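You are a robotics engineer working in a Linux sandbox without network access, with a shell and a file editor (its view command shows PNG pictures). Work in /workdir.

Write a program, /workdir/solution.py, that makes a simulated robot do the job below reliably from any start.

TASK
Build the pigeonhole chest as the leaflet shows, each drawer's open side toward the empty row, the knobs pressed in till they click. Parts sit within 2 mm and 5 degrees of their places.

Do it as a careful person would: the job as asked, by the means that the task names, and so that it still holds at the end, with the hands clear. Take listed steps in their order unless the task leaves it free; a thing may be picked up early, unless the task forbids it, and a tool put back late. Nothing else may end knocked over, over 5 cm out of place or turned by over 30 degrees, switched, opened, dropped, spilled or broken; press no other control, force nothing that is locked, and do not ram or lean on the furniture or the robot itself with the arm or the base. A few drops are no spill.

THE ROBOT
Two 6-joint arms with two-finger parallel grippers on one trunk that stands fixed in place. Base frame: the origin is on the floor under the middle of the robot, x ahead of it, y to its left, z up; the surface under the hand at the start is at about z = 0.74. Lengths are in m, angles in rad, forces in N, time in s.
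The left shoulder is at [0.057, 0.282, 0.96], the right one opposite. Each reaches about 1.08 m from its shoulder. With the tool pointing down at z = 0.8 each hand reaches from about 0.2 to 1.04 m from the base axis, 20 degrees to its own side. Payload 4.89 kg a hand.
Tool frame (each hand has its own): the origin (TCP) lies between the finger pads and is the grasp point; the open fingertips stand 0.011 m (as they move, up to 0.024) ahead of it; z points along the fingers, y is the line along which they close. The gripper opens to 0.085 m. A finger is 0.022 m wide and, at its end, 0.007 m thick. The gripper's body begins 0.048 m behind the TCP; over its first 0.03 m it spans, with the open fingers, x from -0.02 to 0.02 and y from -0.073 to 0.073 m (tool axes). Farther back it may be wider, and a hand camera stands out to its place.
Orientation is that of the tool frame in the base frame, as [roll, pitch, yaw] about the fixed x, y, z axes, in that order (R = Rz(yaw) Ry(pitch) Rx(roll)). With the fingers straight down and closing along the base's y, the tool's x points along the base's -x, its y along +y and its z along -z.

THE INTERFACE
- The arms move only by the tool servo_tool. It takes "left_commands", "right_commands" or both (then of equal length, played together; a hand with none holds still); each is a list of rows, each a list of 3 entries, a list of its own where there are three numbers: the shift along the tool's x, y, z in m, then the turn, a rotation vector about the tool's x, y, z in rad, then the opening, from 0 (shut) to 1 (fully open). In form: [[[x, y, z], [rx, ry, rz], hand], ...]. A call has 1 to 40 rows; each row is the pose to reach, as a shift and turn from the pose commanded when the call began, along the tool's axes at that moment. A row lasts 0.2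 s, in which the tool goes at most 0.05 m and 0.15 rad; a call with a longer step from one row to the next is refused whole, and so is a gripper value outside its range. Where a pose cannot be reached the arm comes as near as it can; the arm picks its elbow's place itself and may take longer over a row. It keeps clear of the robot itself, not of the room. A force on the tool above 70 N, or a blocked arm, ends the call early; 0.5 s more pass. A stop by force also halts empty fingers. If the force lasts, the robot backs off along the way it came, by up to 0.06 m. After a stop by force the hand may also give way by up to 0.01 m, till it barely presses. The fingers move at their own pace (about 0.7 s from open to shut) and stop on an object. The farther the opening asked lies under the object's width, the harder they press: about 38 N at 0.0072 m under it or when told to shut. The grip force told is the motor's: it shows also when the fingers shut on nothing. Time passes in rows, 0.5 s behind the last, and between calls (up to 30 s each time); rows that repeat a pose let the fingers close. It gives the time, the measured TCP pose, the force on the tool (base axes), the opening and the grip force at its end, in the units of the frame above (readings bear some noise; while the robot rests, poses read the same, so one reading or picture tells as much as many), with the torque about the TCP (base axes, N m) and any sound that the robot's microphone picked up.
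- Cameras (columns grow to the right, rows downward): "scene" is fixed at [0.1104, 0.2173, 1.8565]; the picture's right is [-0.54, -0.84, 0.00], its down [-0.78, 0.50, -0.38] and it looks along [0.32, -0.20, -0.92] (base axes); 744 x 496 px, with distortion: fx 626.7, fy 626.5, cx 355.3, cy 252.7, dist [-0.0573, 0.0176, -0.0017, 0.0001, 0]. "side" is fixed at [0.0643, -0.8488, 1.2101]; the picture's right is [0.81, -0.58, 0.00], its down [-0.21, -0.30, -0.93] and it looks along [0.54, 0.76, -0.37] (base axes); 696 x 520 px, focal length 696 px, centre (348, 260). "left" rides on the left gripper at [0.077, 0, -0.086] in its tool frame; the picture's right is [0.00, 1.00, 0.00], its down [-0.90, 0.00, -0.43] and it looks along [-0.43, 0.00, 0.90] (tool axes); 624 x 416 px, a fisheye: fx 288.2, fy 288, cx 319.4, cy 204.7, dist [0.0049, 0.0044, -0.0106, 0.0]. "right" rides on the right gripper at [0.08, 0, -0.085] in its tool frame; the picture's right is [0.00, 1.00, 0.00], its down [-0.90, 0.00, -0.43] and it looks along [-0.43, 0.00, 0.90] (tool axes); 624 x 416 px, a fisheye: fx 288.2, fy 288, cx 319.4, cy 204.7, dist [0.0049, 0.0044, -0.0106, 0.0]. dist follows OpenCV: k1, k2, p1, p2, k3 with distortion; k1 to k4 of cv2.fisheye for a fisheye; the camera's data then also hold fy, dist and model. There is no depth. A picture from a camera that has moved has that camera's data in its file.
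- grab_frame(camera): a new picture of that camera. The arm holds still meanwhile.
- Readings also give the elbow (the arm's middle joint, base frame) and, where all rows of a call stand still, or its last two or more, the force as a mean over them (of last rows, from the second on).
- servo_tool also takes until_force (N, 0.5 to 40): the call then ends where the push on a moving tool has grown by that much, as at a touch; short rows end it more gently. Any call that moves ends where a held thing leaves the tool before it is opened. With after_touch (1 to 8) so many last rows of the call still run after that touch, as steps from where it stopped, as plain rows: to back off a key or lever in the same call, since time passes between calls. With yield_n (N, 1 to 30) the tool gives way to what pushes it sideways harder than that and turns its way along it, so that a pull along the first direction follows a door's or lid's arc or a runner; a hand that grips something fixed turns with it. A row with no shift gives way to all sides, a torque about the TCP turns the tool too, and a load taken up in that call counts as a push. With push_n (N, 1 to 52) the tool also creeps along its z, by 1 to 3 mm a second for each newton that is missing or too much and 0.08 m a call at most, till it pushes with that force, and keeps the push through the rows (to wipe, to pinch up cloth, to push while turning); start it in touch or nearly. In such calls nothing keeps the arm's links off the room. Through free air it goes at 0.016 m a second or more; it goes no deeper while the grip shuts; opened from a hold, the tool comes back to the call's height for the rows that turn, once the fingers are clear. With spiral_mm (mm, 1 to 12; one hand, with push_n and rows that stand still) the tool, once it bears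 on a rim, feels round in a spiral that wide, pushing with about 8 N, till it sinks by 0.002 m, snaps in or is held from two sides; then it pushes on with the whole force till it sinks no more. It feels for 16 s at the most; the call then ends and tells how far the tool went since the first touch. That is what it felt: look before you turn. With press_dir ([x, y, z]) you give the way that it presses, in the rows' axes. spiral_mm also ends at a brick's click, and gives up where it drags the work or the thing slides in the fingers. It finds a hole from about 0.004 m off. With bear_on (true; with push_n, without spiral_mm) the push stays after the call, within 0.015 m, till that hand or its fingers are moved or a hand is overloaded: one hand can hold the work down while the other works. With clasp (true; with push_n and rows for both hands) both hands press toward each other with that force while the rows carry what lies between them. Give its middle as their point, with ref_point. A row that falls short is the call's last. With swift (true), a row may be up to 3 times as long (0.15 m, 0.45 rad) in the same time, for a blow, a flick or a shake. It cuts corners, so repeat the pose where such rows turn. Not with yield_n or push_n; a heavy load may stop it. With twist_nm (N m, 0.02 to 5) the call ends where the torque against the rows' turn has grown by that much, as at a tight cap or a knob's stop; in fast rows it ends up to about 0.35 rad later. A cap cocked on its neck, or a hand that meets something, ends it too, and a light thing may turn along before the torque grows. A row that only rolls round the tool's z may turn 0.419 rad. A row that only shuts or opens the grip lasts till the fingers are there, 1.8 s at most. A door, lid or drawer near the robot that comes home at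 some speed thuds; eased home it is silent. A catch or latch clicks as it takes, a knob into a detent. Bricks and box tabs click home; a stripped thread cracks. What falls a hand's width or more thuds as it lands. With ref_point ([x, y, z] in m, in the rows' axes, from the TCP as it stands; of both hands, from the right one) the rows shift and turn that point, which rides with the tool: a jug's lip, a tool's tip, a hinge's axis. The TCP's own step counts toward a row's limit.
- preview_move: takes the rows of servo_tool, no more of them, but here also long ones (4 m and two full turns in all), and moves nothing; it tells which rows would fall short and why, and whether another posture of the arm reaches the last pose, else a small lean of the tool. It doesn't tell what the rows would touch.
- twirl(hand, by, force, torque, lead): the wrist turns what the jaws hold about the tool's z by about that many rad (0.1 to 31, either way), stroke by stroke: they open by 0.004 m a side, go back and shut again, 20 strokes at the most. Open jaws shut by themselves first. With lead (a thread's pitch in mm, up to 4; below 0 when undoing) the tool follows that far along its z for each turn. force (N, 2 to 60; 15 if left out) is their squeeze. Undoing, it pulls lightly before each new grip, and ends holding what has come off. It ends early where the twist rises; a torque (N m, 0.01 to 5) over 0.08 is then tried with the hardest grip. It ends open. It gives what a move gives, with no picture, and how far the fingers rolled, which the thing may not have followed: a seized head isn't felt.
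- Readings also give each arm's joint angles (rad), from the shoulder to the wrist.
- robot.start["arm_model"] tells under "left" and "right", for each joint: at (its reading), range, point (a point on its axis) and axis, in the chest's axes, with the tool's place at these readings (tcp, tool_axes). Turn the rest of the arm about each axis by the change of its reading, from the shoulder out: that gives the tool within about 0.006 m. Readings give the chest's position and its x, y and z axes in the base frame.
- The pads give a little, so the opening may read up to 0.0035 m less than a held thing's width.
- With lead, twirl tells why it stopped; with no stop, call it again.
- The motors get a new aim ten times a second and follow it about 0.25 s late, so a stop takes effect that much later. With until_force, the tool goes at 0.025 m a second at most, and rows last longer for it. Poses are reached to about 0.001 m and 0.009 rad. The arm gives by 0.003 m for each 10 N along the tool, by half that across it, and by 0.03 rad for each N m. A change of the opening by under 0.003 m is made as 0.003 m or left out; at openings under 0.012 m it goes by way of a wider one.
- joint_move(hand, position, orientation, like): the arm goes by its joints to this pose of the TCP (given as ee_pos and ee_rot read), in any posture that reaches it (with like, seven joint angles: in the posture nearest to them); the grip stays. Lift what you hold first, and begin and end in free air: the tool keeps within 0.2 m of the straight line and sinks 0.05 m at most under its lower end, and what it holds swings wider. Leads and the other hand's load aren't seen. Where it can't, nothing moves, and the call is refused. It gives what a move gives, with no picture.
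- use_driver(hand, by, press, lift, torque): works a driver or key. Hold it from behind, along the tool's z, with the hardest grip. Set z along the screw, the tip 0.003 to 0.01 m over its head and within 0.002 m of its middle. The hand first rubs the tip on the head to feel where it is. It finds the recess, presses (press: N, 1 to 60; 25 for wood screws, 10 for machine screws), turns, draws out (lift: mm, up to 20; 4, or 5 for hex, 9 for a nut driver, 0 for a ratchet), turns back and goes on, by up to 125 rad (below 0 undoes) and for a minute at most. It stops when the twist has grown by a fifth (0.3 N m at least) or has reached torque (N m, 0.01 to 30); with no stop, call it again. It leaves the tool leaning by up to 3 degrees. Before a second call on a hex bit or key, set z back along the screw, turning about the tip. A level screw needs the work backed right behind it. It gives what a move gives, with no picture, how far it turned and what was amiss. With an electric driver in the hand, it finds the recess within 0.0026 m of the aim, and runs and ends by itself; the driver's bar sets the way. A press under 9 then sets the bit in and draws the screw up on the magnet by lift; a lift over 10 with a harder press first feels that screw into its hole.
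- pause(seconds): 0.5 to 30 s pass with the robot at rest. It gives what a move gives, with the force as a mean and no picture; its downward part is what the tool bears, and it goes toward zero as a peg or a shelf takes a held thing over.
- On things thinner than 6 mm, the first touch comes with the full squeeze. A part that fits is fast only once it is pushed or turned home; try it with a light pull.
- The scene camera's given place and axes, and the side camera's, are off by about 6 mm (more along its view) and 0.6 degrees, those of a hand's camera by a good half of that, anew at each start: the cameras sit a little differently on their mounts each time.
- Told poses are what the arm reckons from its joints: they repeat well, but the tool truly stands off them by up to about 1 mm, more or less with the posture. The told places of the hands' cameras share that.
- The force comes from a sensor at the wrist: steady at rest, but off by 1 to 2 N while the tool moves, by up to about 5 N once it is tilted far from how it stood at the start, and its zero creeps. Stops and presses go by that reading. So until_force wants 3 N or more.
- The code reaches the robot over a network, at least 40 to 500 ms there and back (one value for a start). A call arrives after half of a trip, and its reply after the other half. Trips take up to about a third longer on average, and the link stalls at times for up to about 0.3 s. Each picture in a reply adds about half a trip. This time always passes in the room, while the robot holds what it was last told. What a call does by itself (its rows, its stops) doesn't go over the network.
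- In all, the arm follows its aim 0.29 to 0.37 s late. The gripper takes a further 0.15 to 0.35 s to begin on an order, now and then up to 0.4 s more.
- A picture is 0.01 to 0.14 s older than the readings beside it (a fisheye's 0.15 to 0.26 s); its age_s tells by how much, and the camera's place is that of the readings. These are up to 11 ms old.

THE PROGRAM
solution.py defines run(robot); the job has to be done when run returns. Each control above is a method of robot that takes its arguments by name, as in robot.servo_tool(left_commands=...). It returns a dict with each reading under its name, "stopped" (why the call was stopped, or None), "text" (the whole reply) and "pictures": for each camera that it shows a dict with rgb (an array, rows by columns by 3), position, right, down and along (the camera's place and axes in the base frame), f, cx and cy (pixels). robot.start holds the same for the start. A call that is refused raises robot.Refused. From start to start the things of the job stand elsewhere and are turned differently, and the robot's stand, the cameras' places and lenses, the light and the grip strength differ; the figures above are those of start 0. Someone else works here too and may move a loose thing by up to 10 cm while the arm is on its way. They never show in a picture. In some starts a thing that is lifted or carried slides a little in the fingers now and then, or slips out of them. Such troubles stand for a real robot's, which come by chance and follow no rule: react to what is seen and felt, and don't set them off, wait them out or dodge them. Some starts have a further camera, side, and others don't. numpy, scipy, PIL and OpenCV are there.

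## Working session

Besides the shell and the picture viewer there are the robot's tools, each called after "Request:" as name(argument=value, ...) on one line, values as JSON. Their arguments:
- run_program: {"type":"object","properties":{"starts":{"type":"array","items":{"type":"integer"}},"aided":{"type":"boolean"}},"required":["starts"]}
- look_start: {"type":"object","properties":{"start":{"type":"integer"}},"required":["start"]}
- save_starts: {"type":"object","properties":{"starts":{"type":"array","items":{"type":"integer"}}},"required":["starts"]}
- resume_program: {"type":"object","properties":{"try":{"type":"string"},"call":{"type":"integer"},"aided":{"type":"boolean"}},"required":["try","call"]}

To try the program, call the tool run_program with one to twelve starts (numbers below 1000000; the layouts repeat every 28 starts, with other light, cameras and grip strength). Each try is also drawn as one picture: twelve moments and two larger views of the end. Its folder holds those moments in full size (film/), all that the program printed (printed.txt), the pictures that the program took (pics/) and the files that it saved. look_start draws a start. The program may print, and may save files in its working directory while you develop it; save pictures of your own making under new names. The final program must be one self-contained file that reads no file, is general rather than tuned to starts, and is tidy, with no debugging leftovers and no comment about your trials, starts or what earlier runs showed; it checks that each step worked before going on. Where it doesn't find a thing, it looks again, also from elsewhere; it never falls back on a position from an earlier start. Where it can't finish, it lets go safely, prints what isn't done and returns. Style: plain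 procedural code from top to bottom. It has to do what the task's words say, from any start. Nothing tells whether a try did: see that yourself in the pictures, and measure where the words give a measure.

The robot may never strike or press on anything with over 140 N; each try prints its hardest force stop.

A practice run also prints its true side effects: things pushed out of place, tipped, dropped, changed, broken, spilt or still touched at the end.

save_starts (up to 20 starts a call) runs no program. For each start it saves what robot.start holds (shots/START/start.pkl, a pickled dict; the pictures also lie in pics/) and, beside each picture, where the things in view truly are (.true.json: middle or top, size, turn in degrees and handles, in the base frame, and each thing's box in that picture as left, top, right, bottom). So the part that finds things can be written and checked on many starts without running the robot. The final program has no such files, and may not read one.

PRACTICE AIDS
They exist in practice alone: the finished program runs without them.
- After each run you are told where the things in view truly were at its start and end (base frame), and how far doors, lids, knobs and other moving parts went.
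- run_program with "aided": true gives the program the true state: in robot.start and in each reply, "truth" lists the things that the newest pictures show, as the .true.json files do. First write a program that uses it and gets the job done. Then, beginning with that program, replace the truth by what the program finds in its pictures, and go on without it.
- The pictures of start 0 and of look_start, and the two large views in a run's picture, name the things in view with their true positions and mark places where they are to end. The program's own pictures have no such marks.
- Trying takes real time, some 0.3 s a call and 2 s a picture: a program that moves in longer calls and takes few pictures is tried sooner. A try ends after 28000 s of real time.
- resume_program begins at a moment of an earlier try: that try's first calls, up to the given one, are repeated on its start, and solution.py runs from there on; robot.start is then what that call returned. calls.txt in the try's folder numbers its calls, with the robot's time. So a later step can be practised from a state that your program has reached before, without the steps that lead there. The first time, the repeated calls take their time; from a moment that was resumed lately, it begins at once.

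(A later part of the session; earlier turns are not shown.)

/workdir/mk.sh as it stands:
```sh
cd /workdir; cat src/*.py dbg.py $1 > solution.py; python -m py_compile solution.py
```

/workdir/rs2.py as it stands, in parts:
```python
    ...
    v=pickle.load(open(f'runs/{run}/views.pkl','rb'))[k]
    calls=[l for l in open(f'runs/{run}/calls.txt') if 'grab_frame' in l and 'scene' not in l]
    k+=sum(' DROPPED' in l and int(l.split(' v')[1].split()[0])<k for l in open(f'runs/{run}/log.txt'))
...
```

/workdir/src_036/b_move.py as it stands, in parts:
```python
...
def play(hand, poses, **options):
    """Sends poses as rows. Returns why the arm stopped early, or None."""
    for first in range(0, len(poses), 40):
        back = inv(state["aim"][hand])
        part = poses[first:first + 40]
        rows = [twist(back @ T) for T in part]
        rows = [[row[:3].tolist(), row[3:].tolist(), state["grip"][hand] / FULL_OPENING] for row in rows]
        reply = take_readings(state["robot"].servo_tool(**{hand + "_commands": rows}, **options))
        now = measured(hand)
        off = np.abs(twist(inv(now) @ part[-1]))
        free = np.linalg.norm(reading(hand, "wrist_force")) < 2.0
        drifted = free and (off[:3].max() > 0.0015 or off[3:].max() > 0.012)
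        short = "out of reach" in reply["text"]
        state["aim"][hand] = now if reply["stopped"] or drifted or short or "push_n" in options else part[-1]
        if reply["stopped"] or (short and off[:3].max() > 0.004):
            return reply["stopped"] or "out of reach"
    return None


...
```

View /workdir/v/a.png

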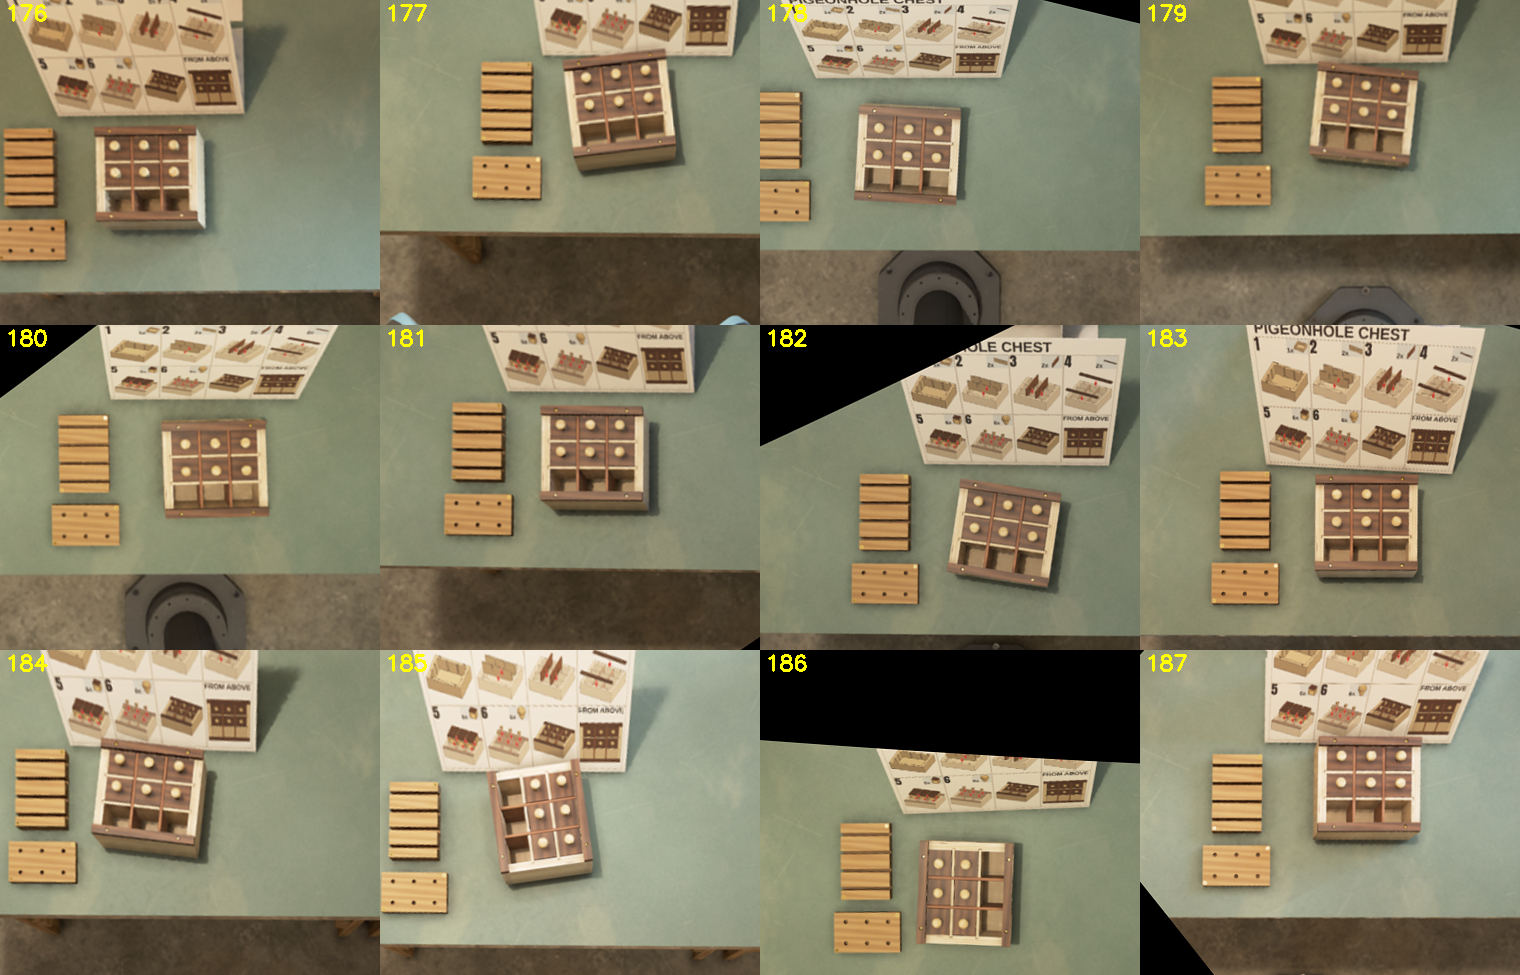

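Request:
run_program(starts=[188,189,190,191,192,193,194,195,196,197,198,199])

```text
start 188: the program ran to its end; ended at 3996 s after 1224 calls; force stops 43, the hardest at 96 N; side effects: none; picture: runs/038_start188/film.png
truly, at the start (base frame, m): pigeonhole case middle [0.66, -0.055, 0.782], turned -89.0 degrees; slotted shelf middle [0.66, 0.22, 0.781], turned -90.0 degrees; slotted shelf middle [0.7, 0.22, 0.781], turned -90.0 degrees; slotted upright middle [0.74, 0.22, 0.781], turned -90.0 degrees; slotted upright middle [0.78, 0.22, 0.781], turned -90.0 degrees; small drawer middle [0.666, -0.318, 0.775], turned -14.0 degrees; small drawer middle [0.796, -0.227, 0.775], turned -84.0 degrees; small drawer middle [0.56, -0.247, 0.775], turned 73.0 degrees; small drawer middle [0.824, -0.454, 0.775], turned 153.0 degrees; small drawer middle [0.879, -0.34, 0.775], turned 53.0 degrees; small drawer middle [0.668, -0.418, 0.775], turned 42.0 degrees; edge strip middle [0.504, -0.018, 0.745], turned -104.0 degrees; edge strip middle [0.518, -0.415, 0.745], turned -64.0 degrees; maple knob middle [0.829, 0.313, 0.75], turned 94.0 degrees; maple knob middle [0.686, 0.36, 0.75], turned -52.0 degrees; maple knob middle [0.586, 0.093, 0.75], turned 89.0 degrees
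truly, at the end (base frame, m): pigeonhole case middle [0.774, -0.343, 0.782], turned -74.0 degrees; slotted shelf middle [0.801, -0.336, 0.781], turned -74.0 degrees; slotted shelf middle [0.747, -0.351, 0.781], turned -74.0 degrees; slotted upright middle [0.783, -0.373, 0.781], turned 16.0 degrees; slotted upright middle [0.766, -0.313, 0.781], turned 16.0 degrees; small drawer middle [0.775, -0.343, 0.781], turned -74.0 degrees; small drawer middle [0.846, -0.388, 0.781], turned -74.0 degrees; small drawer middle [0.812, -0.268, 0.781], turned -74.0 degrees; small drawer middle [0.791, -0.403, 0.781], turned -74.0 degrees; small drawer middle [0.758, -0.284, 0.781], turned -74.0 degrees; small drawer middle [0.829, -0.328, 0.781], turned -74.0 degrees; edge strip middle [0.688, -0.367, 0.821], turned -74.0 degrees; edge strip middle [0.861, -0.319, 0.821], turned 106.0 degrees; maple knob middle [0.829, 0.313, 0.75], turned 94.0 degrees; maple knob middle [0.846, -0.388, 0.823], turned 163.0 degrees; maple knob middle [0.586, 0.093, 0.75], turned 89.0 degrees
Trouble with the knob: the part is not in its place.
Trouble with the knob: the arm did not get there.
Not finished: the case was lost from sight. Still to fit: 6 x knob.

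start 189: the program ran to its end; ended at 1586 s after 583 calls; force stops 0; side effects: none; picture: runs/038_start189/film.png
truly, at the start (base frame, m): pigeonhole case middle [0.759, 0.035, 0.782], turned -82.0 degrees; slotted shelf middle [0.71, 0.27, 0.781], turned -90.0 degrees; slotted shelf middle [0.75, 0.27, 0.781], turned -90.0 degrees; slotted upright middle [0.79, 0.27, 0.781], turned -90.0 degrees; slotted upright middle [0.83, 0.27, 0.781], turned -90.0 degrees; small drawer middle [0.954, -0.439, 0.775], turned 63.0 degrees; small drawer middle [0.792, -0.505, 0.775], turned 110.0 degrees; small drawer middle [0.597, -0.203, 0.775], turned 128.0 degrees; small drawer middle [0.724, -0.257, 0.775], turned 154.0 degrees; small drawer middle [0.868, -0.268, 0.775], turned 23.0 degrees; small drawer middle [0.781, -0.158, 0.775], turned -74.0 degrees; edge strip middle [0.563, -0.035, 0.745], turned 81.0 degrees; edge strip middle [0.628, -0.363, 0.745], turned -108.0 degrees; maple knob middle [0.674, 0.194, 0.75], turned -167.0 degrees; maple knob middle [0.539, 0.116, 0.75], turned 47.0 degrees; maple knob middle [0.6, 0.42, 0.75], turned -45.0 degrees
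truly, at the end (base frame, m): pigeonhole case middle [0.76, 0.035, 0.782], turned -82.0 degrees; slotted shelf middle [0.788, 0.039, 0.781], turned -82.0 degrees; slotted shelf middle [0.732, 0.031, 0.781], turned -82.0 degrees; slotted upright middle [0.764, 0.004, 0.781], turned 8.0 degrees; slotted upright middle [0.755, 0.066, 0.781], turned 8.0 degrees; small drawer middle [0.768, -0.026, 0.781], turned -82.0 degrees; small drawer middle [0.823, -0.019, 0.781], turned -83.0 degrees; small drawer middle [0.807, 0.104, 0.781], turned -83.0 degrees; small drawer middle [0.752, 0.096, 0.781], turned -82.0 degrees; small drawer middle [0.76, 0.035, 0.781], turned -82.0 degrees; small drawer middle [0.815, 0.042, 0.781], turned -82.0 degrees; edge strip middle [0.849, 0.047, 0.821], turned 98.0 degrees; edge strip middle [0.671, 0.023, 0.821], turned -82.0 degrees; maple knob middle [0.752, 0.096, 0.823], turned 171.0 degrees; maple knob middle [0.815, 0.042, 0.823], turned 144.0 degrees; maple knob middle [0.807, 0.104, 0.823], turned 143.0 degrees

start 190: the program ran to its end; ended at 3288 s after 994 calls; force stops 0; side effects: pigeon knob2 on the floor; picture: runs/038_start190/film.png
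truly, at the start (base frame, m): pigeonhole case middle [0.575, 0.0, 0.782], turned -90.0 degrees; slotted shelf middle [0.56, 0.27, 0.781], turned -90.0 degrees; slotted shelf middle [0.6, 0.27, 0.781], turned -90.0 degrees; slotted upright middle [0.64, 0.27, 0.781], turned -90.0 degrees; slotted upright middle [0.68, 0.27, 0.781], turned -90.0 degrees; small drawer middle [0.538, -0.191, 0.775], turned -31.0 degrees; small drawer middle [0.804, -0.357, 0.775], turned 143.0 degrees; small drawer middle [0.629, -0.411, 0.775], turned 63.0 degrees; small drawer middle [0.626, -0.189, 0.775], turned -92.0 degrees; small drawer middle [0.696, -0.3, 0.775], turned 175.0 degrees; small drawer middle [0.594, -0.314, 0.775], turned -2.0 degrees; edge strip middle [0.429, -0.207, 0.745], turned 103.0 degrees; edge strip middle [0.539, -0.465, 0.745], turned 85.0 degrees; maple knob middle [0.844, 0.254, 0.75], turned 173.0 degrees; maple knob middle [0.466, 0.14, 0.75], turned -157.0 degrees; maple knob middle [0.38, 0.247, 0.75], turned -68.0 degrees
truly, at the end (base frame, m): pigeonhole case middle [0.575, -0.001, 0.782], turned -90.0 degrees; slotted shelf middle [0.603, 0.0, 0.781], turned -90.0 degrees; slotted shelf middle [0.547, -0.001, 0.781], turned -90.0 degrees; slotted upright middle [0.575, 0.031, 0.781], turned 0.0 degrees; slotted upright middle [0.575, -0.032, 0.781], turned 0.0 degrees; small drawer middle [0.632, -0.063, 0.781], turned -90.0 degrees; small drawer middle [0.575, 0.062, 0.781], turned -90.0 degrees; small drawer middle [0.631, 0.062, 0.781], turned -90.0 degrees; small drawer middle [0.631, 0.0, 0.781], turned -90.0 degrees; small drawer middle [0.575, -0.063, 0.781], turned -90.0 degrees; small drawer middle [0.575, 0.0, 0.781], turned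 -90.0 degrees; edge strip middle [0.485, -0.001, 0.821], turned 91.0 degrees; edge strip middle [0.666, -0.001, 0.821], turned -90.0 degrees; maple knob middle [0.631, 0.0, 0.823], turned 116.0 degrees; maple knob middle [0.632, -0.063, 0.823], turned 149.0 degrees; maple knob middle [0.335, 0.346, 0.009], turned -95.0 degrees
Trouble with the knob: the part is not where it was.
Trouble with the knob: no such part is in sight.
Trouble with the knob: no such part is in sight.
Trouble with the knob: there is no room for the fingers.
Trouble with the knob: there is no room for the fingers.
Trouble with the knob: there is no room for the fingers.
Trouble with the knob: there is no room for the fingers.
Trouble with the knob: there is no room for the fingers.
Trouble with the knob: there is no room for the fingers.
Trouble with the knob: there is no room for the fingers.
Trouble with the knob: there is no room for the fingers.
Trouble with the knob: there is no room for the fingers.
Not finished: the next knob could not be fitted. Still to fit: 1 x knob.

start 191: the program ran to its end; ended at 1622 s after 633 calls; force stops 0; side effects: none; picture: runs/038_start191/film.png
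truly, at the start (base frame, m): pigeonhole case middle [0.555, 0.015, 0.782], turned -87.0 degrees; slotted shelf middle [0.56, 0.27, 0.781], turned -90.0 degrees; slotted shelf middle [0.6, 0.27, 0.781], turned -90.0 degrees; slotted upright middle [0.64, 0.27, 0.781], turned -90.0 degrees; slotted upright middle [0.68, 0.27, 0.781], turned -90.0 degrees; small drawer middle [0.669, -0.478, 0.775], turned -17.0 degrees; small drawer middle [0.617, -0.287, 0.775], turned -94.0 degrees; small drawer middle [0.576, -0.446, 0.775], turned 98.0 degrees; small drawer middle [0.662, -0.176, 0.775], turned 3.0 degrees; small drawer middle [0.473, -0.336, 0.775], turned -25.0 degrees; small drawer middle [0.507, -0.191, 0.775], turned -6.0 degrees; edge strip middle [0.42, 0.025, 0.745], turned -89.0 degrees; edge strip middle [0.379, -0.23, 0.745], turned 86.0 degrees; maple knob middle [0.384, 0.234, 0.75], turned -109.0 degrees; maple knob middle [0.717, 0.272, 0.75], turned 124.0 degrees; maple knob middle [0.379, 0.173, 0.75], turned -70.0 degrees
truly, at the end (base frame, m): pigeonhole case middle [0.554, 0.014, 0.782], turned -87.0 degrees; slotted shelf middle [0.582, 0.016, 0.781], turned -87.0 degrees; slotted shelf middle [0.526, 0.013, 0.781], turned -87.0 degrees; slotted upright middle [0.556, -0.017, 0.781], turned 3.0 degrees; slotted upright middle [0.553, 0.045, 0.781], turned 3.0 degrees; small drawer middle [0.558, -0.047, 0.781], turned -87.0 degrees; small drawer middle [0.607, 0.079, 0.781], turned -87.0 degrees; small drawer middle [0.61, 0.017, 0.781], turned -87.0 degrees; small drawer middle [0.554, 0.015, 0.781], turned -87.0 degrees; small drawer middle [0.613, -0.044, 0.781], turned -87.0 degrees; small drawer middle [0.551, 0.076, 0.781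], turned -87.0 degrees; edge strip middle [0.464, 0.009, 0.821], turned -87.0 degrees; edge strip middle [0.645, 0.019, 0.821], turned 93.0 degrees; maple knob middle [0.558, -0.047, 0.823], turned 156.0 degrees; maple knob middle [0.551, 0.076, 0.823], turned 171.0 degrees; maple knob middle [0.554, 0.015, 0.823], turned 122.0 degrees

start 192: the program ran to its end; ended at 1487 s after 460 calls; force stops 0; side effects: none; picture: runs/038_start192/film.png
truly, at the start (base frame, m): pigeonhole case middle [0.699, -0.137, 0.782], turned 82.0 degrees; slotted shelf middle [0.66, 0.17, 0.781], turned -90.0 degrees; slotted shelf middle [0.7, 0.17, 0.781], turned -90.0 degrees; slotted upright middle [0.74, 0.17, 0.781], turned -90.0 degrees; slotted upright middle [0.78, 0.17, 0.781], turned -90.0 degrees; small drawer middle [0.72, -0.359, 0.775], turned 122.0 degrees; small drawer middle [0.926, -0.377, 0.775], turned -81.0 degrees; small drawer middle [0.605, -0.502, 0.775], turned -20.0 degrees; small drawer middle [0.82, -0.365, 0.775], turned -139.0 degrees; small drawer middle [0.509, -0.194, 0.775], turned 57.0 degrees; small drawer middle [0.699, -0.54, 0.775], turned -51.0 degrees; edge strip middle [0.491, -0.018, 0.745], turned -91.0 degrees; edge strip middle [0.5, -0.413, 0.745], turned -93.0 degrees; maple knob middle [0.627, 0.058, 0.75], turned 143.0 degrees; maple knob middle [0.55, 0.045, 0.75], turned -73.0 degrees; maple knob middle [0.583, 0.342, 0.75], turned -174.0 degrees
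truly, at the end (base frame, m): pigeonhole case middle [0.7, -0.137, 0.782], turned 82.0 degrees; slotted shelf middle [0.727, -0.141, 0.781], turned -98.0 degrees; slotted shelf middle [0.672, -0.134, 0.781], turned -98.0 degrees; slotted upright middle [0.698, -0.148, 0.819], turned -30.0 degrees; slotted upright middle [0.898, 0.3, 0.775], turned -90.0 degrees; small drawer middle [0.72, -0.359, 0.775], turned 122.0 degrees; small drawer middle [0.926, -0.377, 0.775], turned -81.0 degrees; small drawer middle [0.605, -0.502, 0.775], turned -20.0 degrees; small drawer middle [0.82, -0.365, 0.775], turned -139.0 degrees; small drawer middle [0.509, -0.194, 0.775], turned 57.0 degrees; small drawer middle [0.699, -0.54, 0.775], turned -51.0 degrees; edge strip middle [0.491, -0.018, 0.745], turned -91.0 degrees; edge strip middle [0.5, -0.413, 0.745], turned -93.0 degrees; maple knob middle [0.627, 0.058, 0.75], turned 143.0 degrees; maple knob middle [0.55, 0.045, 0.75], turned -73.0 degrees; maple knob middle [0.583, 0.342, 0.75], turned -174.0 degrees
Trouble with the upright: the part slipped out of the fingers.
Trouble with the upright: the part would not go in.
Trouble with the upright: no such part is in sight.
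Trouble with the upright: the part is not where it was.
Trouble with the upright: the part is not where it was.
Trouble with the upright: the part is not where it was.
Trouble with the upright: the part is not where it was.
Trouble with the upright: no such part is in sight.
Trouble with the upright: the part is not where it was.
Trouble with the upright: the part is not where it was.
Trouble with the upright: there is no room for the fingers.
Not finished: the next upright could not be fitted. Still to fit: 2 x upright, 2 x strip, 6 x drawer, 6 x knob.

start 193: the program ran to its end; ended at 1674 s after 660 calls; force stops 0; side effects: none; picture: runs/038_start193/film.png
truly, at the start (base frame, m): pigeonhole case middle [0.579, 0.029, 0.782], turned -73.0 degrees; slotted shelf middle [0.56, 0.27, 0.781], turned -90.0 degrees; slotted shelf middle [0.6, 0.27, 0.781], turned -90.0 degrees; slotted upright middle [0.64, 0.27, 0.781], turned -90.0 degrees; slotted upright middle [0.68, 0.27, 0.781], turned -90.0 degrees; small drawer middle [0.454, -0.189, 0.775], turned -23.0 degrees; small drawer middle [0.561, -0.505, 0.775], turned -66.0 degrees; small drawer middle [0.573, -0.403, 0.775], turned -67.0 degrees; small drawer middle [0.599, -0.176, 0.775], turned 91.0 degrees; small drawer middle [0.415, -0.373, 0.775], turned 108.0 degrees; small drawer middle [0.724, -0.269, 0.775], turned -180.0 degrees; edge strip middle [0.419, 0.059, 0.745], turned -95.0 degrees; edge strip middle [0.385, -0.198, 0.745], turned 92.0 degrees; maple knob middle [0.367, 0.272, 0.75], turned 17.0 degrees; maple knob middle [0.728, 0.253, 0.748], turned 10.0 degrees; maple knob middle [0.492, 0.18, 0.75], turned 59.0 degrees
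truly, at the end (base frame, m): pigeonhole case middle [0.579, 0.029, 0.782], turned -73.0 degrees; slotted shelf middle [0.606, 0.037, 0.781], turned -73.0 degrees; slotted shelf middle [0.552, 0.021, 0.781], turned -73.0 degrees; slotted upright middle [0.588, -0.001, 0.781], turned 17.0 degrees; slotted upright middle [0.57, 0.058, 0.781], turned 17.0 degrees; small drawer middle [0.58, 0.028, 0.781], turned -73.0 degrees; small drawer middle [0.561, 0.089, 0.781], turned -73.0 degrees; small drawer middle [0.65, -0.014, 0.781], turned -73.0 degrees; small drawer middle [0.614, 0.105, 0.781], turned -73.0 degrees; small drawer middle [0.633, 0.045, 0.781], turned -73.0 degrees; small drawer middle [0.597, -0.03, 0.781], turned -73.0 degrees; edge strip middle [0.493, 0.003, 0.821], turned -73.0 degrees; edge strip middle [0.666, 0.055, 0.821], turned 107.0 degrees; maple knob middle [0.561, 0.089, 0.823], turned 107.0 degrees; maple knob middle [0.597, -0.03, 0.823], turned 49.0 degrees; maple knob middle [0.614, 0.105, 0.823], turned -132.0 degrees

start 194: the program ran to its end; ended at 1518 s after 576 calls; force stops 0; side effects: none; picture: runs/038_start194/film.png
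truly, at the start (base frame, m): pigeonhole case middle [0.63, -0.04, 0.782], turned -77.0 degrees; slotted shelf middle [0.61, 0.22, 0.781], turned -90.0 degrees; slotted shelf middle [0.65, 0.22, 0.781], turned -90.0 degrees; slotted upright middle [0.69, 0.22, 0.781], turned -90.0 degrees; slotted upright middle [0.73, 0.22, 0.781], turned -90.0 degrees; small drawer middle [0.517, -0.224, 0.775], turned 124.0 degrees; small drawer middle [0.608, -0.395, 0.775], turned 142.0 degrees; small drawer middle [0.523, -0.479, 0.775], turned -84.0 degrees; small drawer middle [0.68, -0.268, 0.775], turned -165.0 degrees; small drawer middle [0.863, -0.374, 0.775], turned -171.0 degrees; small drawer middle [0.722, -0.386, 0.775], turned 120.0 degrees; edge strip middle [0.472, -0.059, 0.745], turned -91.0 degrees; edge strip middle [0.444, -0.297, 0.745], turned -88.0 degrees; maple knob middle [0.423, 0.186, 0.75], turned 136.0 degrees; maple knob middle [0.624, 0.371, 0.75], turned 144.0 degrees; maple knob middle [0.444, 0.333, 0.75], turned -77.0 degrees
truly, at the end (base frame, m): pigeonhole case middle [0.63, -0.041, 0.782], turned -77.0 degrees; slotted shelf middle [0.657, -0.034, 0.781], turned -77.0 degrees; slotted shelf middle [0.603, -0.047, 0.781], turned -77.0 degrees; slotted upright middle [0.637, -0.07, 0.781], turned 13.0 degrees; slotted upright middle [0.623, -0.011, 0.781], turned 13.0 degrees; small drawer middle [0.67, 0.032, 0.781], turned -77.0 degrees; small drawer middle [0.7, -0.088, 0.781], turned -77.0 degrees; small drawer middle [0.684, -0.028, 0.781], turned -77.0 degrees; small drawer middle [0.63, -0.04, 0.781], turned -77.0 degrees; small drawer middle [0.644, -0.101, 0.781], turned -77.0 degrees; small drawer middle [0.615, 0.019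, 0.781], turned -77.0 degrees; edge strip middle [0.543, -0.061, 0.821], turned -77.0 degrees; edge strip middle [0.718, -0.02, 0.821], turned -77.0 degrees; maple knob middle [0.615, 0.019, 0.823], turned 129.0 degrees; maple knob middle [0.67, 0.032, 0.823], turned 150.0 degrees; maple knob middle [0.7, -0.088, 0.823], turned 146.0 degrees
Trouble with the drawer: the part is not where it was.

start 195: the program ran to its end; ended at 2215 s after 697 calls; force stops 0; side effects: none; picture: runs/038_start195/film.png
truly, at the start (base frame, m): pigeonhole case middle [0.617, -0.004, 0.782], turned -92.0 degrees; slotted shelf middle [0.61, 0.27, 0.781], turned -90.0 degrees; slotted shelf middle [0.65, 0.27, 0.781], turned -90.0 degrees; slotted upright middle [0.69, 0.27, 0.781], turned -90.0 degrees; slotted upright middle [0.73, 0.27, 0.781], turned -90.0 degrees; small drawer middle [0.609, -0.216, 0.775], turned 41.0 degrees; small drawer middle [0.46, -0.11, 0.775], turned 113.0 degrees; small drawer middle [0.703, -0.167, 0.775], turned -156.0 degrees; small drawer middle [0.887, -0.359, 0.775], turned 32.0 degrees; small drawer middle [0.629, -0.372, 0.775], turned 10.0 degrees; small drawer middle [0.782, -0.466, 0.775], turned -167.0 degrees; edge strip middle [0.435, 0.055, 0.745], turned 91.0 degrees; edge strip middle [0.5, -0.357, 0.745], turned 75.0 degrees; maple knob middle [0.571, 0.288, 0.75], turned -119.0 degrees; maple knob middle [0.439, 0.342, 0.75], turned 65.0 degrees; maple knob middle [0.488, 0.046, 0.75], turned -65.0 degrees
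truly, at the end (base frame, m): pigeonhole case middle [0.617, -0.004, 0.782], turned -92.0 degrees; slotted shelf middle [0.645, -0.005, 0.781], turned -92.0 degrees; slotted shelf middle [0.589, -0.004, 0.781], turned -92.0 degrees; slotted upright middle [0.616, -0.036, 0.781], turned -1.0 degrees; slotted upright middle [0.618, 0.027, 0.781], turned -2.0 degrees; small drawer middle [0.674, -0.007, 0.781], turned -92.0 degrees; small drawer middle [0.675, 0.056, 0.781], turned -92.0 degrees; small drawer middle [0.616, -0.066, 0.781], turned -92.0 degrees; small drawer middle [0.617, -0.004, 0.781], turned -92.0 degrees; small drawer middle [0.671, -0.068, 0.781], turned -91.0 degrees; small drawer middle [0.619, 0.058, 0.781], turned -92.0 degrees; edge strip middle [0.708, -0.007, 0.821], turned 88.0 degrees; edge strip middle [0.527, -0.002, 0.821], turned 89.0 degrees; maple knob middle [0.617, -0.004, 0.823], turned 168.0 degrees; maple knob middle [0.674, -0.007, 0.823], turned 132.0 degrees; maple knob middle [0.671, -0.068, 0.823], turned -111.0 degrees
Trouble with the knob: the part slipped out of the fingers.
Trouble with the knob: there is no room for the fingers.
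Trouble with the knob: there is no room for the fingers.
Trouble with the knob: there is no room for the fingers.
Trouble with the knob: there is no room for the fingers.
Trouble with the knob: there is no room for the fingers.
Trouble with the knob: there is no room for the fingers.
Trouble with the knob: there is no room for the fingers.
Trouble with the knob: there is no room for the fingers.
Trouble with the knob: there is no room for the fingers.
Trouble with the knob: there is no room for the fingers.
Trouble with the knob: there is no room for the fingers.
Not finished: the next knob could not be fitted. Still to fit: 1 x knob.

start 196: the program ran to its end; ended at 1616 s after 599 calls; force stops 0; side effects: none; picture: runs/038_start196/film.png
truly, at the start (base frame, m): pigeonhole case middle [0.596, 0.059, 0.782], turned -89.0 degrees; slotted shelf middle [0.56, 0.32, 0.781], turned -90.0 degrees; slotted shelf middle [0.6, 0.32, 0.781], turned -90.0 degrees; slotted upright middle [0.64, 0.32, 0.781], turned -90.0 degrees; slotted upright middle [0.68, 0.32, 0.781], turned -90.0 degrees; small drawer middle [0.636, -0.28, 0.775], turned -167.0 degrees; small drawer middle [0.547, -0.129, 0.775], turned -122.0 degrees; small drawer middle [0.445, -0.123, 0.775], turned -35.0 degrees; small drawer middle [0.673, -0.124, 0.775], turned 108.0 degrees; small drawer middle [0.537, -0.316, 0.775], turned -178.0 degrees; small drawer middle [0.717, -0.413, 0.775], turned 95.0 degrees; edge strip middle [0.45, 0.085, 0.745], turned -96.0 degrees; edge strip middle [0.441, -0.3, 0.745], turned -89.0 degrees; maple knob middle [0.384, 0.161, 0.75], turned -52.0 degrees; maple knob middle [0.509, 0.426, 0.75], turned -63.0 degrees; maple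 knob middle [0.396, 0.217, 0.75], turned -83.0 degrees
truly, at the end (base frame, m): pigeonhole case middle [0.596, 0.059, 0.782], turned -89.0 degrees; slotted shelf middle [0.623, 0.059, 0.781], turned 91.0 degrees; slotted shelf middle [0.567, 0.059, 0.781], turned 91.0 degrees; slotted upright middle [0.596, 0.028, 0.781], turned -179.0 degrees; slotted upright middle [0.595, 0.09, 0.781], turned -179.0 degrees; small drawer middle [0.595, 0.058, 0.781], turned -89.0 degrees; small drawer middle [0.651, 0.122, 0.781], turned -89.0 degrees; small drawer middle [0.652, 0.06, 0.781], turned -89.0 degrees; small drawer middle [0.595, 0.121, 0.781], turned -89.0 degrees; small drawer middle [0.596, -0.003, 0.781], turned -89.0 degrees; small drawer middle [0.653, -0.003, 0.781], turned -89.0 degrees; edge strip middle [0.506, 0.058, 0.821], turned -89.0 degrees; edge strip middle [0.686, 0.06, 0.821], turned -89.0 degrees; maple knob middle [0.595, 0.058, 0.823], turned -147.0 degrees; maple knob middle [0.652, 0.06, 0.823], turned 136.0 degrees; maple knob middle [0.595, 0.121, 0.823], turned 176.0 degrees

start 197: the program ran to its end; ended at 1579 s after 598 calls; force stops 0; side effects: none; picture: runs/038_start197/film.png
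truly, at the start (base frame, m): pigeonhole case middle [0.675, -0.05, 0.782], turned -90.0 degrees; slotted shelf middle [0.66, 0.22, 0.781], turned -90.0 degrees; slotted shelf middle [0.7, 0.22, 0.781], turned -90.0 degrees; slotted upright middle [0.74, 0.22, 0.781], turned -90.0 degrees; slotted upright middle [0.78, 0.22, 0.781], turned -90.0 degrees; small drawer middle [0.588, -0.239, 0.775], turned 32.0 degrees; small drawer middle [0.579, -0.374, 0.775], turned 86.0 degrees; small drawer middle [0.63, -0.484, 0.775], turned -141.0 degrees; small drawer middle [0.697, -0.389, 0.775], turned -11.0 degrees; small drawer middle [0.745, -0.506, 0.775], turned -17.0 degrees; small drawer middle [0.745, -0.235, 0.775], turned -82.0 degrees; edge strip middle [0.458, 0.084, 0.745], turned 88.0 degrees; edge strip middle [0.502, -0.281, 0.745], turned -82.0 degrees; maple knob middle [0.617, 0.192, 0.75], turned 124.0 degrees; maple knob middle [0.522, -0.132, 0.75], turned 3.0 degrees; maple knob middle [0.54, 0.099, 0.75], turned 35.0 degrees
truly, at the end (base frame, m): pigeonhole case middle [0.675, -0.05, 0.782], turned -90.0 degrees; slotted shelf middle [0.703, -0.05, 0.781], turned -90.0 degrees; slotted shelf middle [0.647, -0.05, 0.781], turned -90.0 degrees; slotted upright middle [0.675, -0.081, 0.781], turned 0.0 degrees; slotted upright middle [0.675, -0.019, 0.781], turned 0.0 degrees; small drawer middle [0.675, 0.012, 0.781], turned -90.0 degrees; small drawer middle [0.731, 0.012, 0.781], turned -90.0 degrees; small drawer middle [0.731, -0.05, 0.781], turned -90.0 degrees; small drawer middle [0.675, -0.05, 0.781], turned -90.0 degrees; small drawer middle [0.674, -0.112, 0.781], turned -90.0 degrees; small drawer middle [0.731, -0.113, 0.781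], turned -90.0 degrees; edge strip middle [0.766, -0.05, 0.821], turned 90.0 degrees; edge strip middle [0.585, -0.05, 0.821], turned -90.0 degrees; maple knob middle [0.674, -0.112, 0.823], turned 121.0 degrees; maple knob middle [0.731, -0.113, 0.823], turned 134.0 degrees; maple knob middle [0.731, -0.05, 0.823], turned 134.0 degrees

start 198: the program ran to its end; ended at 1565 s after 594 calls; force stops 0; side effects: none; picture: runs/038_start198/film.png
truly, at the start (base frame, m): pigeonhole case middle [0.525, 0.05, 0.782], turned -90.0 degrees; slotted shelf middle [0.51, 0.32, 0.781], turned -90.0 degrees; slotted shelf middle [0.55, 0.32, 0.781], turned -90.0 degrees; slotted upright middle [0.59, 0.32, 0.781], turned -90.0 degrees; slotted upright middle [0.63, 0.32, 0.781], turned -90.0 degrees; small drawer middle [0.65, -0.246, 0.775], turned 164.0 degrees; small drawer middle [0.361, -0.047, 0.775], turned -13.0 degrees; small drawer middle [0.492, -0.412, 0.775], turned -134.0 degrees; small drawer middle [0.538, -0.133, 0.775], turned 158.0 degrees; small drawer middle [0.432, -0.186, 0.775], turned -90.0 degrees; small drawer middle [0.651, -0.434, 0.775], turned 159.0 degrees; edge strip middle [0.379, 0.128, 0.745], turned -100.0 degrees; edge strip middle [0.387, -0.362, 0.745], turned -72.0 degrees; maple knob middle [0.459, 0.497, 0.75], turned -163.0 degrees; maple knob middle [0.583, 0.44, 0.75], turned 5.0 degrees; maple knob middle [0.35, 0.33, 0.75], turned 40.0 degrees
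truly, at the end (base frame, m): pigeonhole case middle [0.525, 0.049, 0.782], turned -90.0 degrees; slotted shelf middle [0.553, 0.049, 0.781], turned 90.0 degrees; slotted shelf middle [0.497, 0.049, 0.781], turned 90.0 degrees; slotted upright middle [0.525, 0.018, 0.781], turned 180.0 degrees; slotted upright middle [0.525, 0.08, 0.781], turned 180.0 degrees; small drawer middle [0.526, 0.111, 0.781], turned -90.0 degrees; small drawer middle [0.525, -0.013, 0.781], turned -90.0 degrees; small drawer middle [0.582, 0.049, 0.781], turned -90.0 degrees; small drawer middle [0.581, -0.013, 0.781], turned -90.0 degrees; small drawer middle [0.581, 0.111, 0.781], turned -90.0 degrees; small drawer middle [0.525, 0.049, 0.781], turned -90.0 degrees; edge strip middle [0.436, 0.049, 0.821], turned -90.0 degrees; edge strip middle [0.616, 0.049, 0.821], turned 90.0 degrees; maple knob middle [0.581, -0.013, 0.823], turned 137.0 degrees; maple knob middle [0.525, -0.013, 0.823], turned 136.0 degrees; maple knob middle [0.526, 0.111, 0.823], turned 125.0 degrees

start 199: the program ran to its end; ended at 1774 s after 679 calls; force stops 0; side effects: none; picture: runs/038_start199/film.png
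truly, at the start (base frame, m): pigeonhole case middle [0.675, -0.05, 0.782], turned -90.0 degrees; slotted shelf middle [0.66, 0.22, 0.781], turned -90.0 degrees; slotted shelf middle [0.7, 0.22, 0.781], turned -90.0 degrees; slotted upright middle [0.74, 0.22, 0.781], turned -90.0 degrees; slotted upright middle [0.78, 0.22, 0.781], turned -90.0 degrees; small drawer middle [0.785, -0.295, 0.775], turned 88.0 degrees; small drawer middle [0.611, -0.328, 0.775], turned -6.0 degrees; small drawer middle [0.59, -0.535, 0.775], turned 96.0 degrees; small drawer middle [0.885, -0.411, 0.775], turned -39.0 degrees; small drawer middle [0.637, -0.43, 0.775], turned 122.0 degrees; small drawer middle [0.687, -0.55, 0.775], turned -10.0 degrees; edge strip middle [0.54, -0.049, 0.745], turned -94.0 degrees; edge strip middle [0.642, -0.222, 0.745], turned -3.0 degrees; maple knob middle [0.488, -0.052, 0.75], turned 87.0 degrees; maple knob middle [0.772, 0.087, 0.75], turned 162.0 degrees; maple knob middle [0.649, 0.094, 0.75], turned 80.0 degrees
truly, at the end (base frame, m): pigeonhole case middle [0.674, -0.05, 0.782], turned -90.0 degrees; slotted shelf middle [0.702, -0.05, 0.781], turned -90.0 degrees; slotted shelf middle [0.646, -0.05, 0.781], turned -90.0 degrees; slotted upright middle [0.674, -0.08, 0.781], turned 0.0 degrees; slotted upright middle [0.674, -0.019, 0.781], turned 0.0 degrees; small drawer middle [0.73, -0.05, 0.781], turned -90.0 degrees; small drawer middle [0.674, 0.013, 0.781], turned -90.0 degrees; small drawer middle [0.673, -0.111, 0.781], turned -90.0 degrees; small drawer middle [0.674, -0.05, 0.781], turned -90.0 degrees; small drawer middle [0.73, 0.013, 0.781], turned -90.0 degrees; small drawer middle [0.73, -0.112, 0.781], turned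 -90.0 degrees; edge strip middle [0.585, -0.05, 0.821], turned -90.0 degrees; edge strip middle [0.764, -0.049, 0.821], turned 90.0 degrees; maple knob middle [0.73, -0.05, 0.823], turned 133.0 degrees; maple knob middle [0.674, 0.013, 0.823], turned 105.0 degrees; maple knob middle [0.674, -0.05, 0.823], turned -102.0 degrees
Trouble with the strip: the fingers did not close on the part.
Trouble with the drawer: the part slipped out of the fingers.
```

```bash
cd /workdir; cat dbg.py; cat rs2.py; d=runs/038_start188; awk '{print}' $d/calls.txt | sed -n '425,520p' | tr '\n' ';' | sed 's/servo_tool/s/g; s/grab_frame/G/g'; ls $d/pics | grep png | tail -60 | tr '\n' ' '
```

```text
import pickle as _pk, traceback as _tb
_log = open("log.txt", "w")
_views = []
def note(*a):
    def f(x):
        if isinstance(x, np.ndarray):
            k = 1e3 if np.abs(x).max() < 0.3 and len(x) != 3 else 1
            return "[" + " ".join(("%.1f" if k > 1 else "%.2f") % (v * k) for v in x) + "]"
        return "%.4g" % x if isinstance(x, float) else ('STOP ' + str(x)[8:20] + str(x).partition('):')[2][:40] if str(x).startswith('stopped') else str(x)[:400])
    print("%4.0f v%d" % (state["read"]["time_s"], len(_views) - 1), *map(f, a), file=_log, flush=True)
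_look = look
def look(hand):
    view = _look(hand)
    keep = {k: v for k, v in view.items() if k not in ("light", "logs", "red")}
    keep["rgb"] = cv2.imencode(".png", view["rgb"])[1]
    keep["state"] = _pk.dumps({k: v for k, v in state.items() if k not in ("robot", "read")})
    _views.append(keep)
    return view
_take = take_readings
def take_readings(reply):
    if reply["stopped"] and "as much as was asked" not in reply["stopped"]:
        note("HALT", " " + reply["stopped"][:200])
    if "short" in reply["text"]:
        note("SHORT", [l[:200] for l in reply["text"].split("\n") if "short" in l])
    if "sound" in reply["text"] or "heard" in reply["text"]:
        note("SOUND", [l for l in reply["text"].split("\n") if "sound" in l or "heard" in l])
    return _take(reply)
_run = run
def run(robot):
    try:
        _run(robot)
    except Exception:
        note("CRASH"); _tb.print_exc(file=_log); _log.flush(); print("CRASH")
    finally:
        _pk.dump(_views, open("views.pkl", "wb"))
"""python rs2.py RUN:VIEW ... : builds a solution.py that resumes from any of those views, till the kind at hand is done"""
import sys,pickle,glob,os
states=[]
for a in sys.argv[1:]:
    run,k=a.split(':'); k=int(k)
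    v=pickle.load(open(f'runs/{run}/views.pkl','rb'))[k]
    calls=[l for l in open(f'runs/{run}/calls.txt') if 'grab_frame' in l and 'scene' not in l]
    k+=sum(' DROPPED' in l and int(l.split(' v')[1].split()[0])<k for l in open(f'runs/{run}/log.txt'))
    states.append(v['state']); print(run,'call',calls[k][:70].strip())
open('_res.py','w').write('''
_STATES=%r
def build():
    robot=state["robot"]
    S=min(map(_pk.loads,_STATES),key=lambda s:sum(gap(s["aim"][h],measured(h)) for h in HANDS))
    state.update(S); state["robot"]=robot
    state["table"] = np.vstack([state["table"], (1, 0, -state["case"][0, 3] - 0.36)])
    kind=state["to do"][0][0]
    if "scenario" in globals(): return scenario()
    look_again(kind,None,0)
    while state["to do"] and state["to do"][0][0]==kind:
        fit_part(kind)
        state["to do"].pop(0)
def run(robot):
    state.update(robot=robot, read=robot.pause(seconds=0.5), heard="")
    try:
        try:
            build(); note("DONE")
        except (GiveUp, robot.Refused) as reason:
            note("GIVEUP", reason); free_hands()
        travel("left", PARK["left"])
    except Exception:
        note("CRASH"); _tb.print_exc(file=_log); _log.flush(); print("CRASH")
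    finally:
        _pk.dump(_views, open("views.pkl", "wb"))
''' % states + (open(os.environ['SC']).read() if 'SC' in os.environ else ''))
os.system('sh mk.sh _res.py')
425 1039.9 s s;426 1040.0 s G;427 1073.3 s s;428 1073.4 s G;429 1076.5 s s;430 1076.6 s G;431 1079.4 s s;432 1079.4 s G;433 1082.4 s s;434 1082.5 s G;435 1087.2 s s;436 1091.3 s s;437 1091.4 s G;438 1094.5 s s;439 1094.6 s G;440 1097.3 s s;441 1097.4 s G;442 1100.4 s s;443 1100.4 s G;444 1132.9 s s;445 1133.0 s G;446 1137.6 s s;447 1137.6 s G;448 1143.0 s s;449 1143.1 s G;450 1145.3 s s;451 1147.4 s s;452 1151.4 s s;453 1153.1 s s;454 1155.2 s s;455 1155.3 s G;456 1158.5 s s;457 1158.6 s G;458 1162.7 s s;459 1162.8 s G;460 1195.5 s s;461 1199.8 s s;462 1199.9 s G;463 1203.0 s s;464 1203.1 s G;465 1205.8 s s;466 1205.9 s G;467 1208.8 s s;468 1208.9 s G;469 1213.6 s s;470 1217.7 s s;471 1217.8 s G;472 1220.9 s s;473 1221.0 s G;474 1223.8 s s;475 1223.8 s G;476 1226.8 s s;477 1226.9 s G;478 1259.4 s s;479 1259.5 s G;480 1264.0 s s;481 1264.1 s G;482 1269.4 s s;483 1269.5 s G;484 1271.6 s s;485 1273.7 s s;486 1277.8 s s;487 1279.4 s s;488 1281.5 s s;489 1281.6 s G;490 1284.9 s s;491 1284.9 s G;492 1289.1 s s;493 1289.2 s G;494 1322.9 s s;495 1327.2 s s;496 1327.3 s G;497 1330.4 s s;498 1330.5 s G;499 1333.2 s s;500 1333.3 s G;501 1336.2 s s;502 1336.3 s G;503 1341.1 s s;504 1345.1 s s;505 1345.2 s G;506 1348.3 s s;507 1348.5 s G;508 1351.2 s s;509 1351.3 s G;510 1354.2 s s;511 1354.3 s G;512 1386.8 s s;513 1386.9 s G;514 1391.4 s s;515 1391.5 s G;516 1396.2 s s;517 1396.3 s G;518 1398.4 s s;519 1400.5 s s;520 1404.5 s s;850_right.png 852_right.png 858_right.png 860_right.png 862_right.png 865_left.png 867_left.png 869_left.png 871_left.png 874_right.png 876_right.png 878_right.png 880_right.png 883_right.png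 885_right.png 887_right.png 893_right.png 895_right.png 897_right.png 900_left.png 902_left.png 904_left.png 906_left.png 909_right.png 911_right.png 913_right.png 915_right.png 917_right.png 920_right.png 922_right.png 928_right.png 930_right.png 932_right.png 935_left.png 937_left.png 939_left.png 941_left.png 944_right.png 946_right.png 948_right.png 950_right.png 952_right.png 954_right.png 956_right.png 963_right.png 965_right.png 967_right.png 970_left.png 972_left.png 974_left.png 976_left.png 979_right.png 981_right.png 983_right.png 985_right.png 987_right.png 989_right.png 991_right.png 997_right.png 999_right.png 
```

View /workdir/runs/038_start188/film.png

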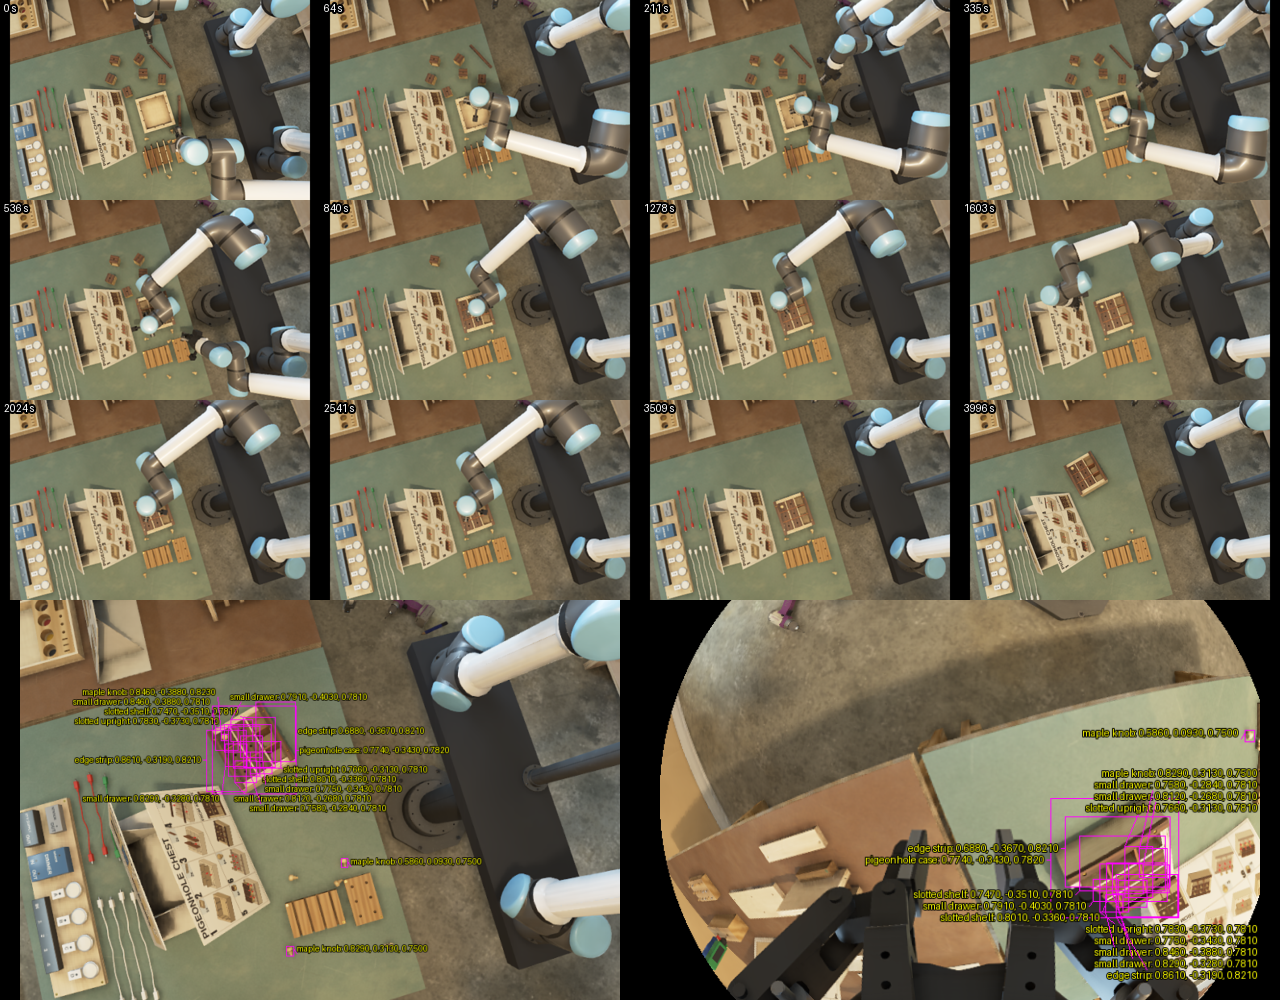

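```bash
cd /workdir && cat > tl.py <<'EOF'
"""python tl.py RUN first count [step] : tiles pictures of a run, labelled with view index and time"""
import sys,glob,cv2,json,numpy as np
d='runs/'+sys.argv[1]; a,n=int(sys.argv[2]),int(sys.argv[3]); st=int(sys.argv[4]) if len(sys.argv)>4 else 1
files=sorted([f for f in glob.glob(d+'/pics/*.png') if not f.split('/')[-1].startswith('000')],key=lambda f:int(f.split('/')[-1].split('_')[0]))
calls=[l.split() for l in open(d+'/calls.txt') if 'grab_frame' in l]
print(len(files),len(calls))
ims=[]
for k in range(a,min(a+n*st,len(files)),st):
    i=cv2.resize(cv2.imread(files[k]),None,fx=.5,fy=.5,interpolation=cv2.INTER_AREA)
    ims.append(cv2.putText(i,'v%d c%s %ss %s'%(k,calls[k][0],calls[k][1].split('.')[0],files[k].split('_')[-1][0]),(5,15),0,.5,(0,255,255),2))
while len(ims)%5: ims.append(ims[0]*0)
cv2.imwrite('v/a.png',np.vstack([np.hstack(ims[k:k+5]) for k in range(0,len(ims),5)]))
EOF
grep -n grab_frame runs/038_start188/calls.txt | awk '{print NR-1, $0}' | sed -n '115,150p' | awk '{printf "%s:%s ", $1, $3}'; python tl.py 038_start188 130 25
```

```text
114:845.0 115:852.8 116:873.0 117:873.1 118:875.4 119:875.5 120:887.8 121:887.9 122:912.0 123:915.2 124:918.1 125:921.1 126:930.0 127:933.2 128:936.0 129:939.0 130:960.8 131:984.0 132:984.1 133:986.2 134:986.3 135:988.0 136:988.1 137:1000.6 138:1000.7 139:1030.1 140:1035.8 141:1040.0 142:1073.4 143:1076.6 144:1079.4 145:1082.5 146:1091.4 147:1094.6 148:1097.4 149:1100.4 451 451
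```

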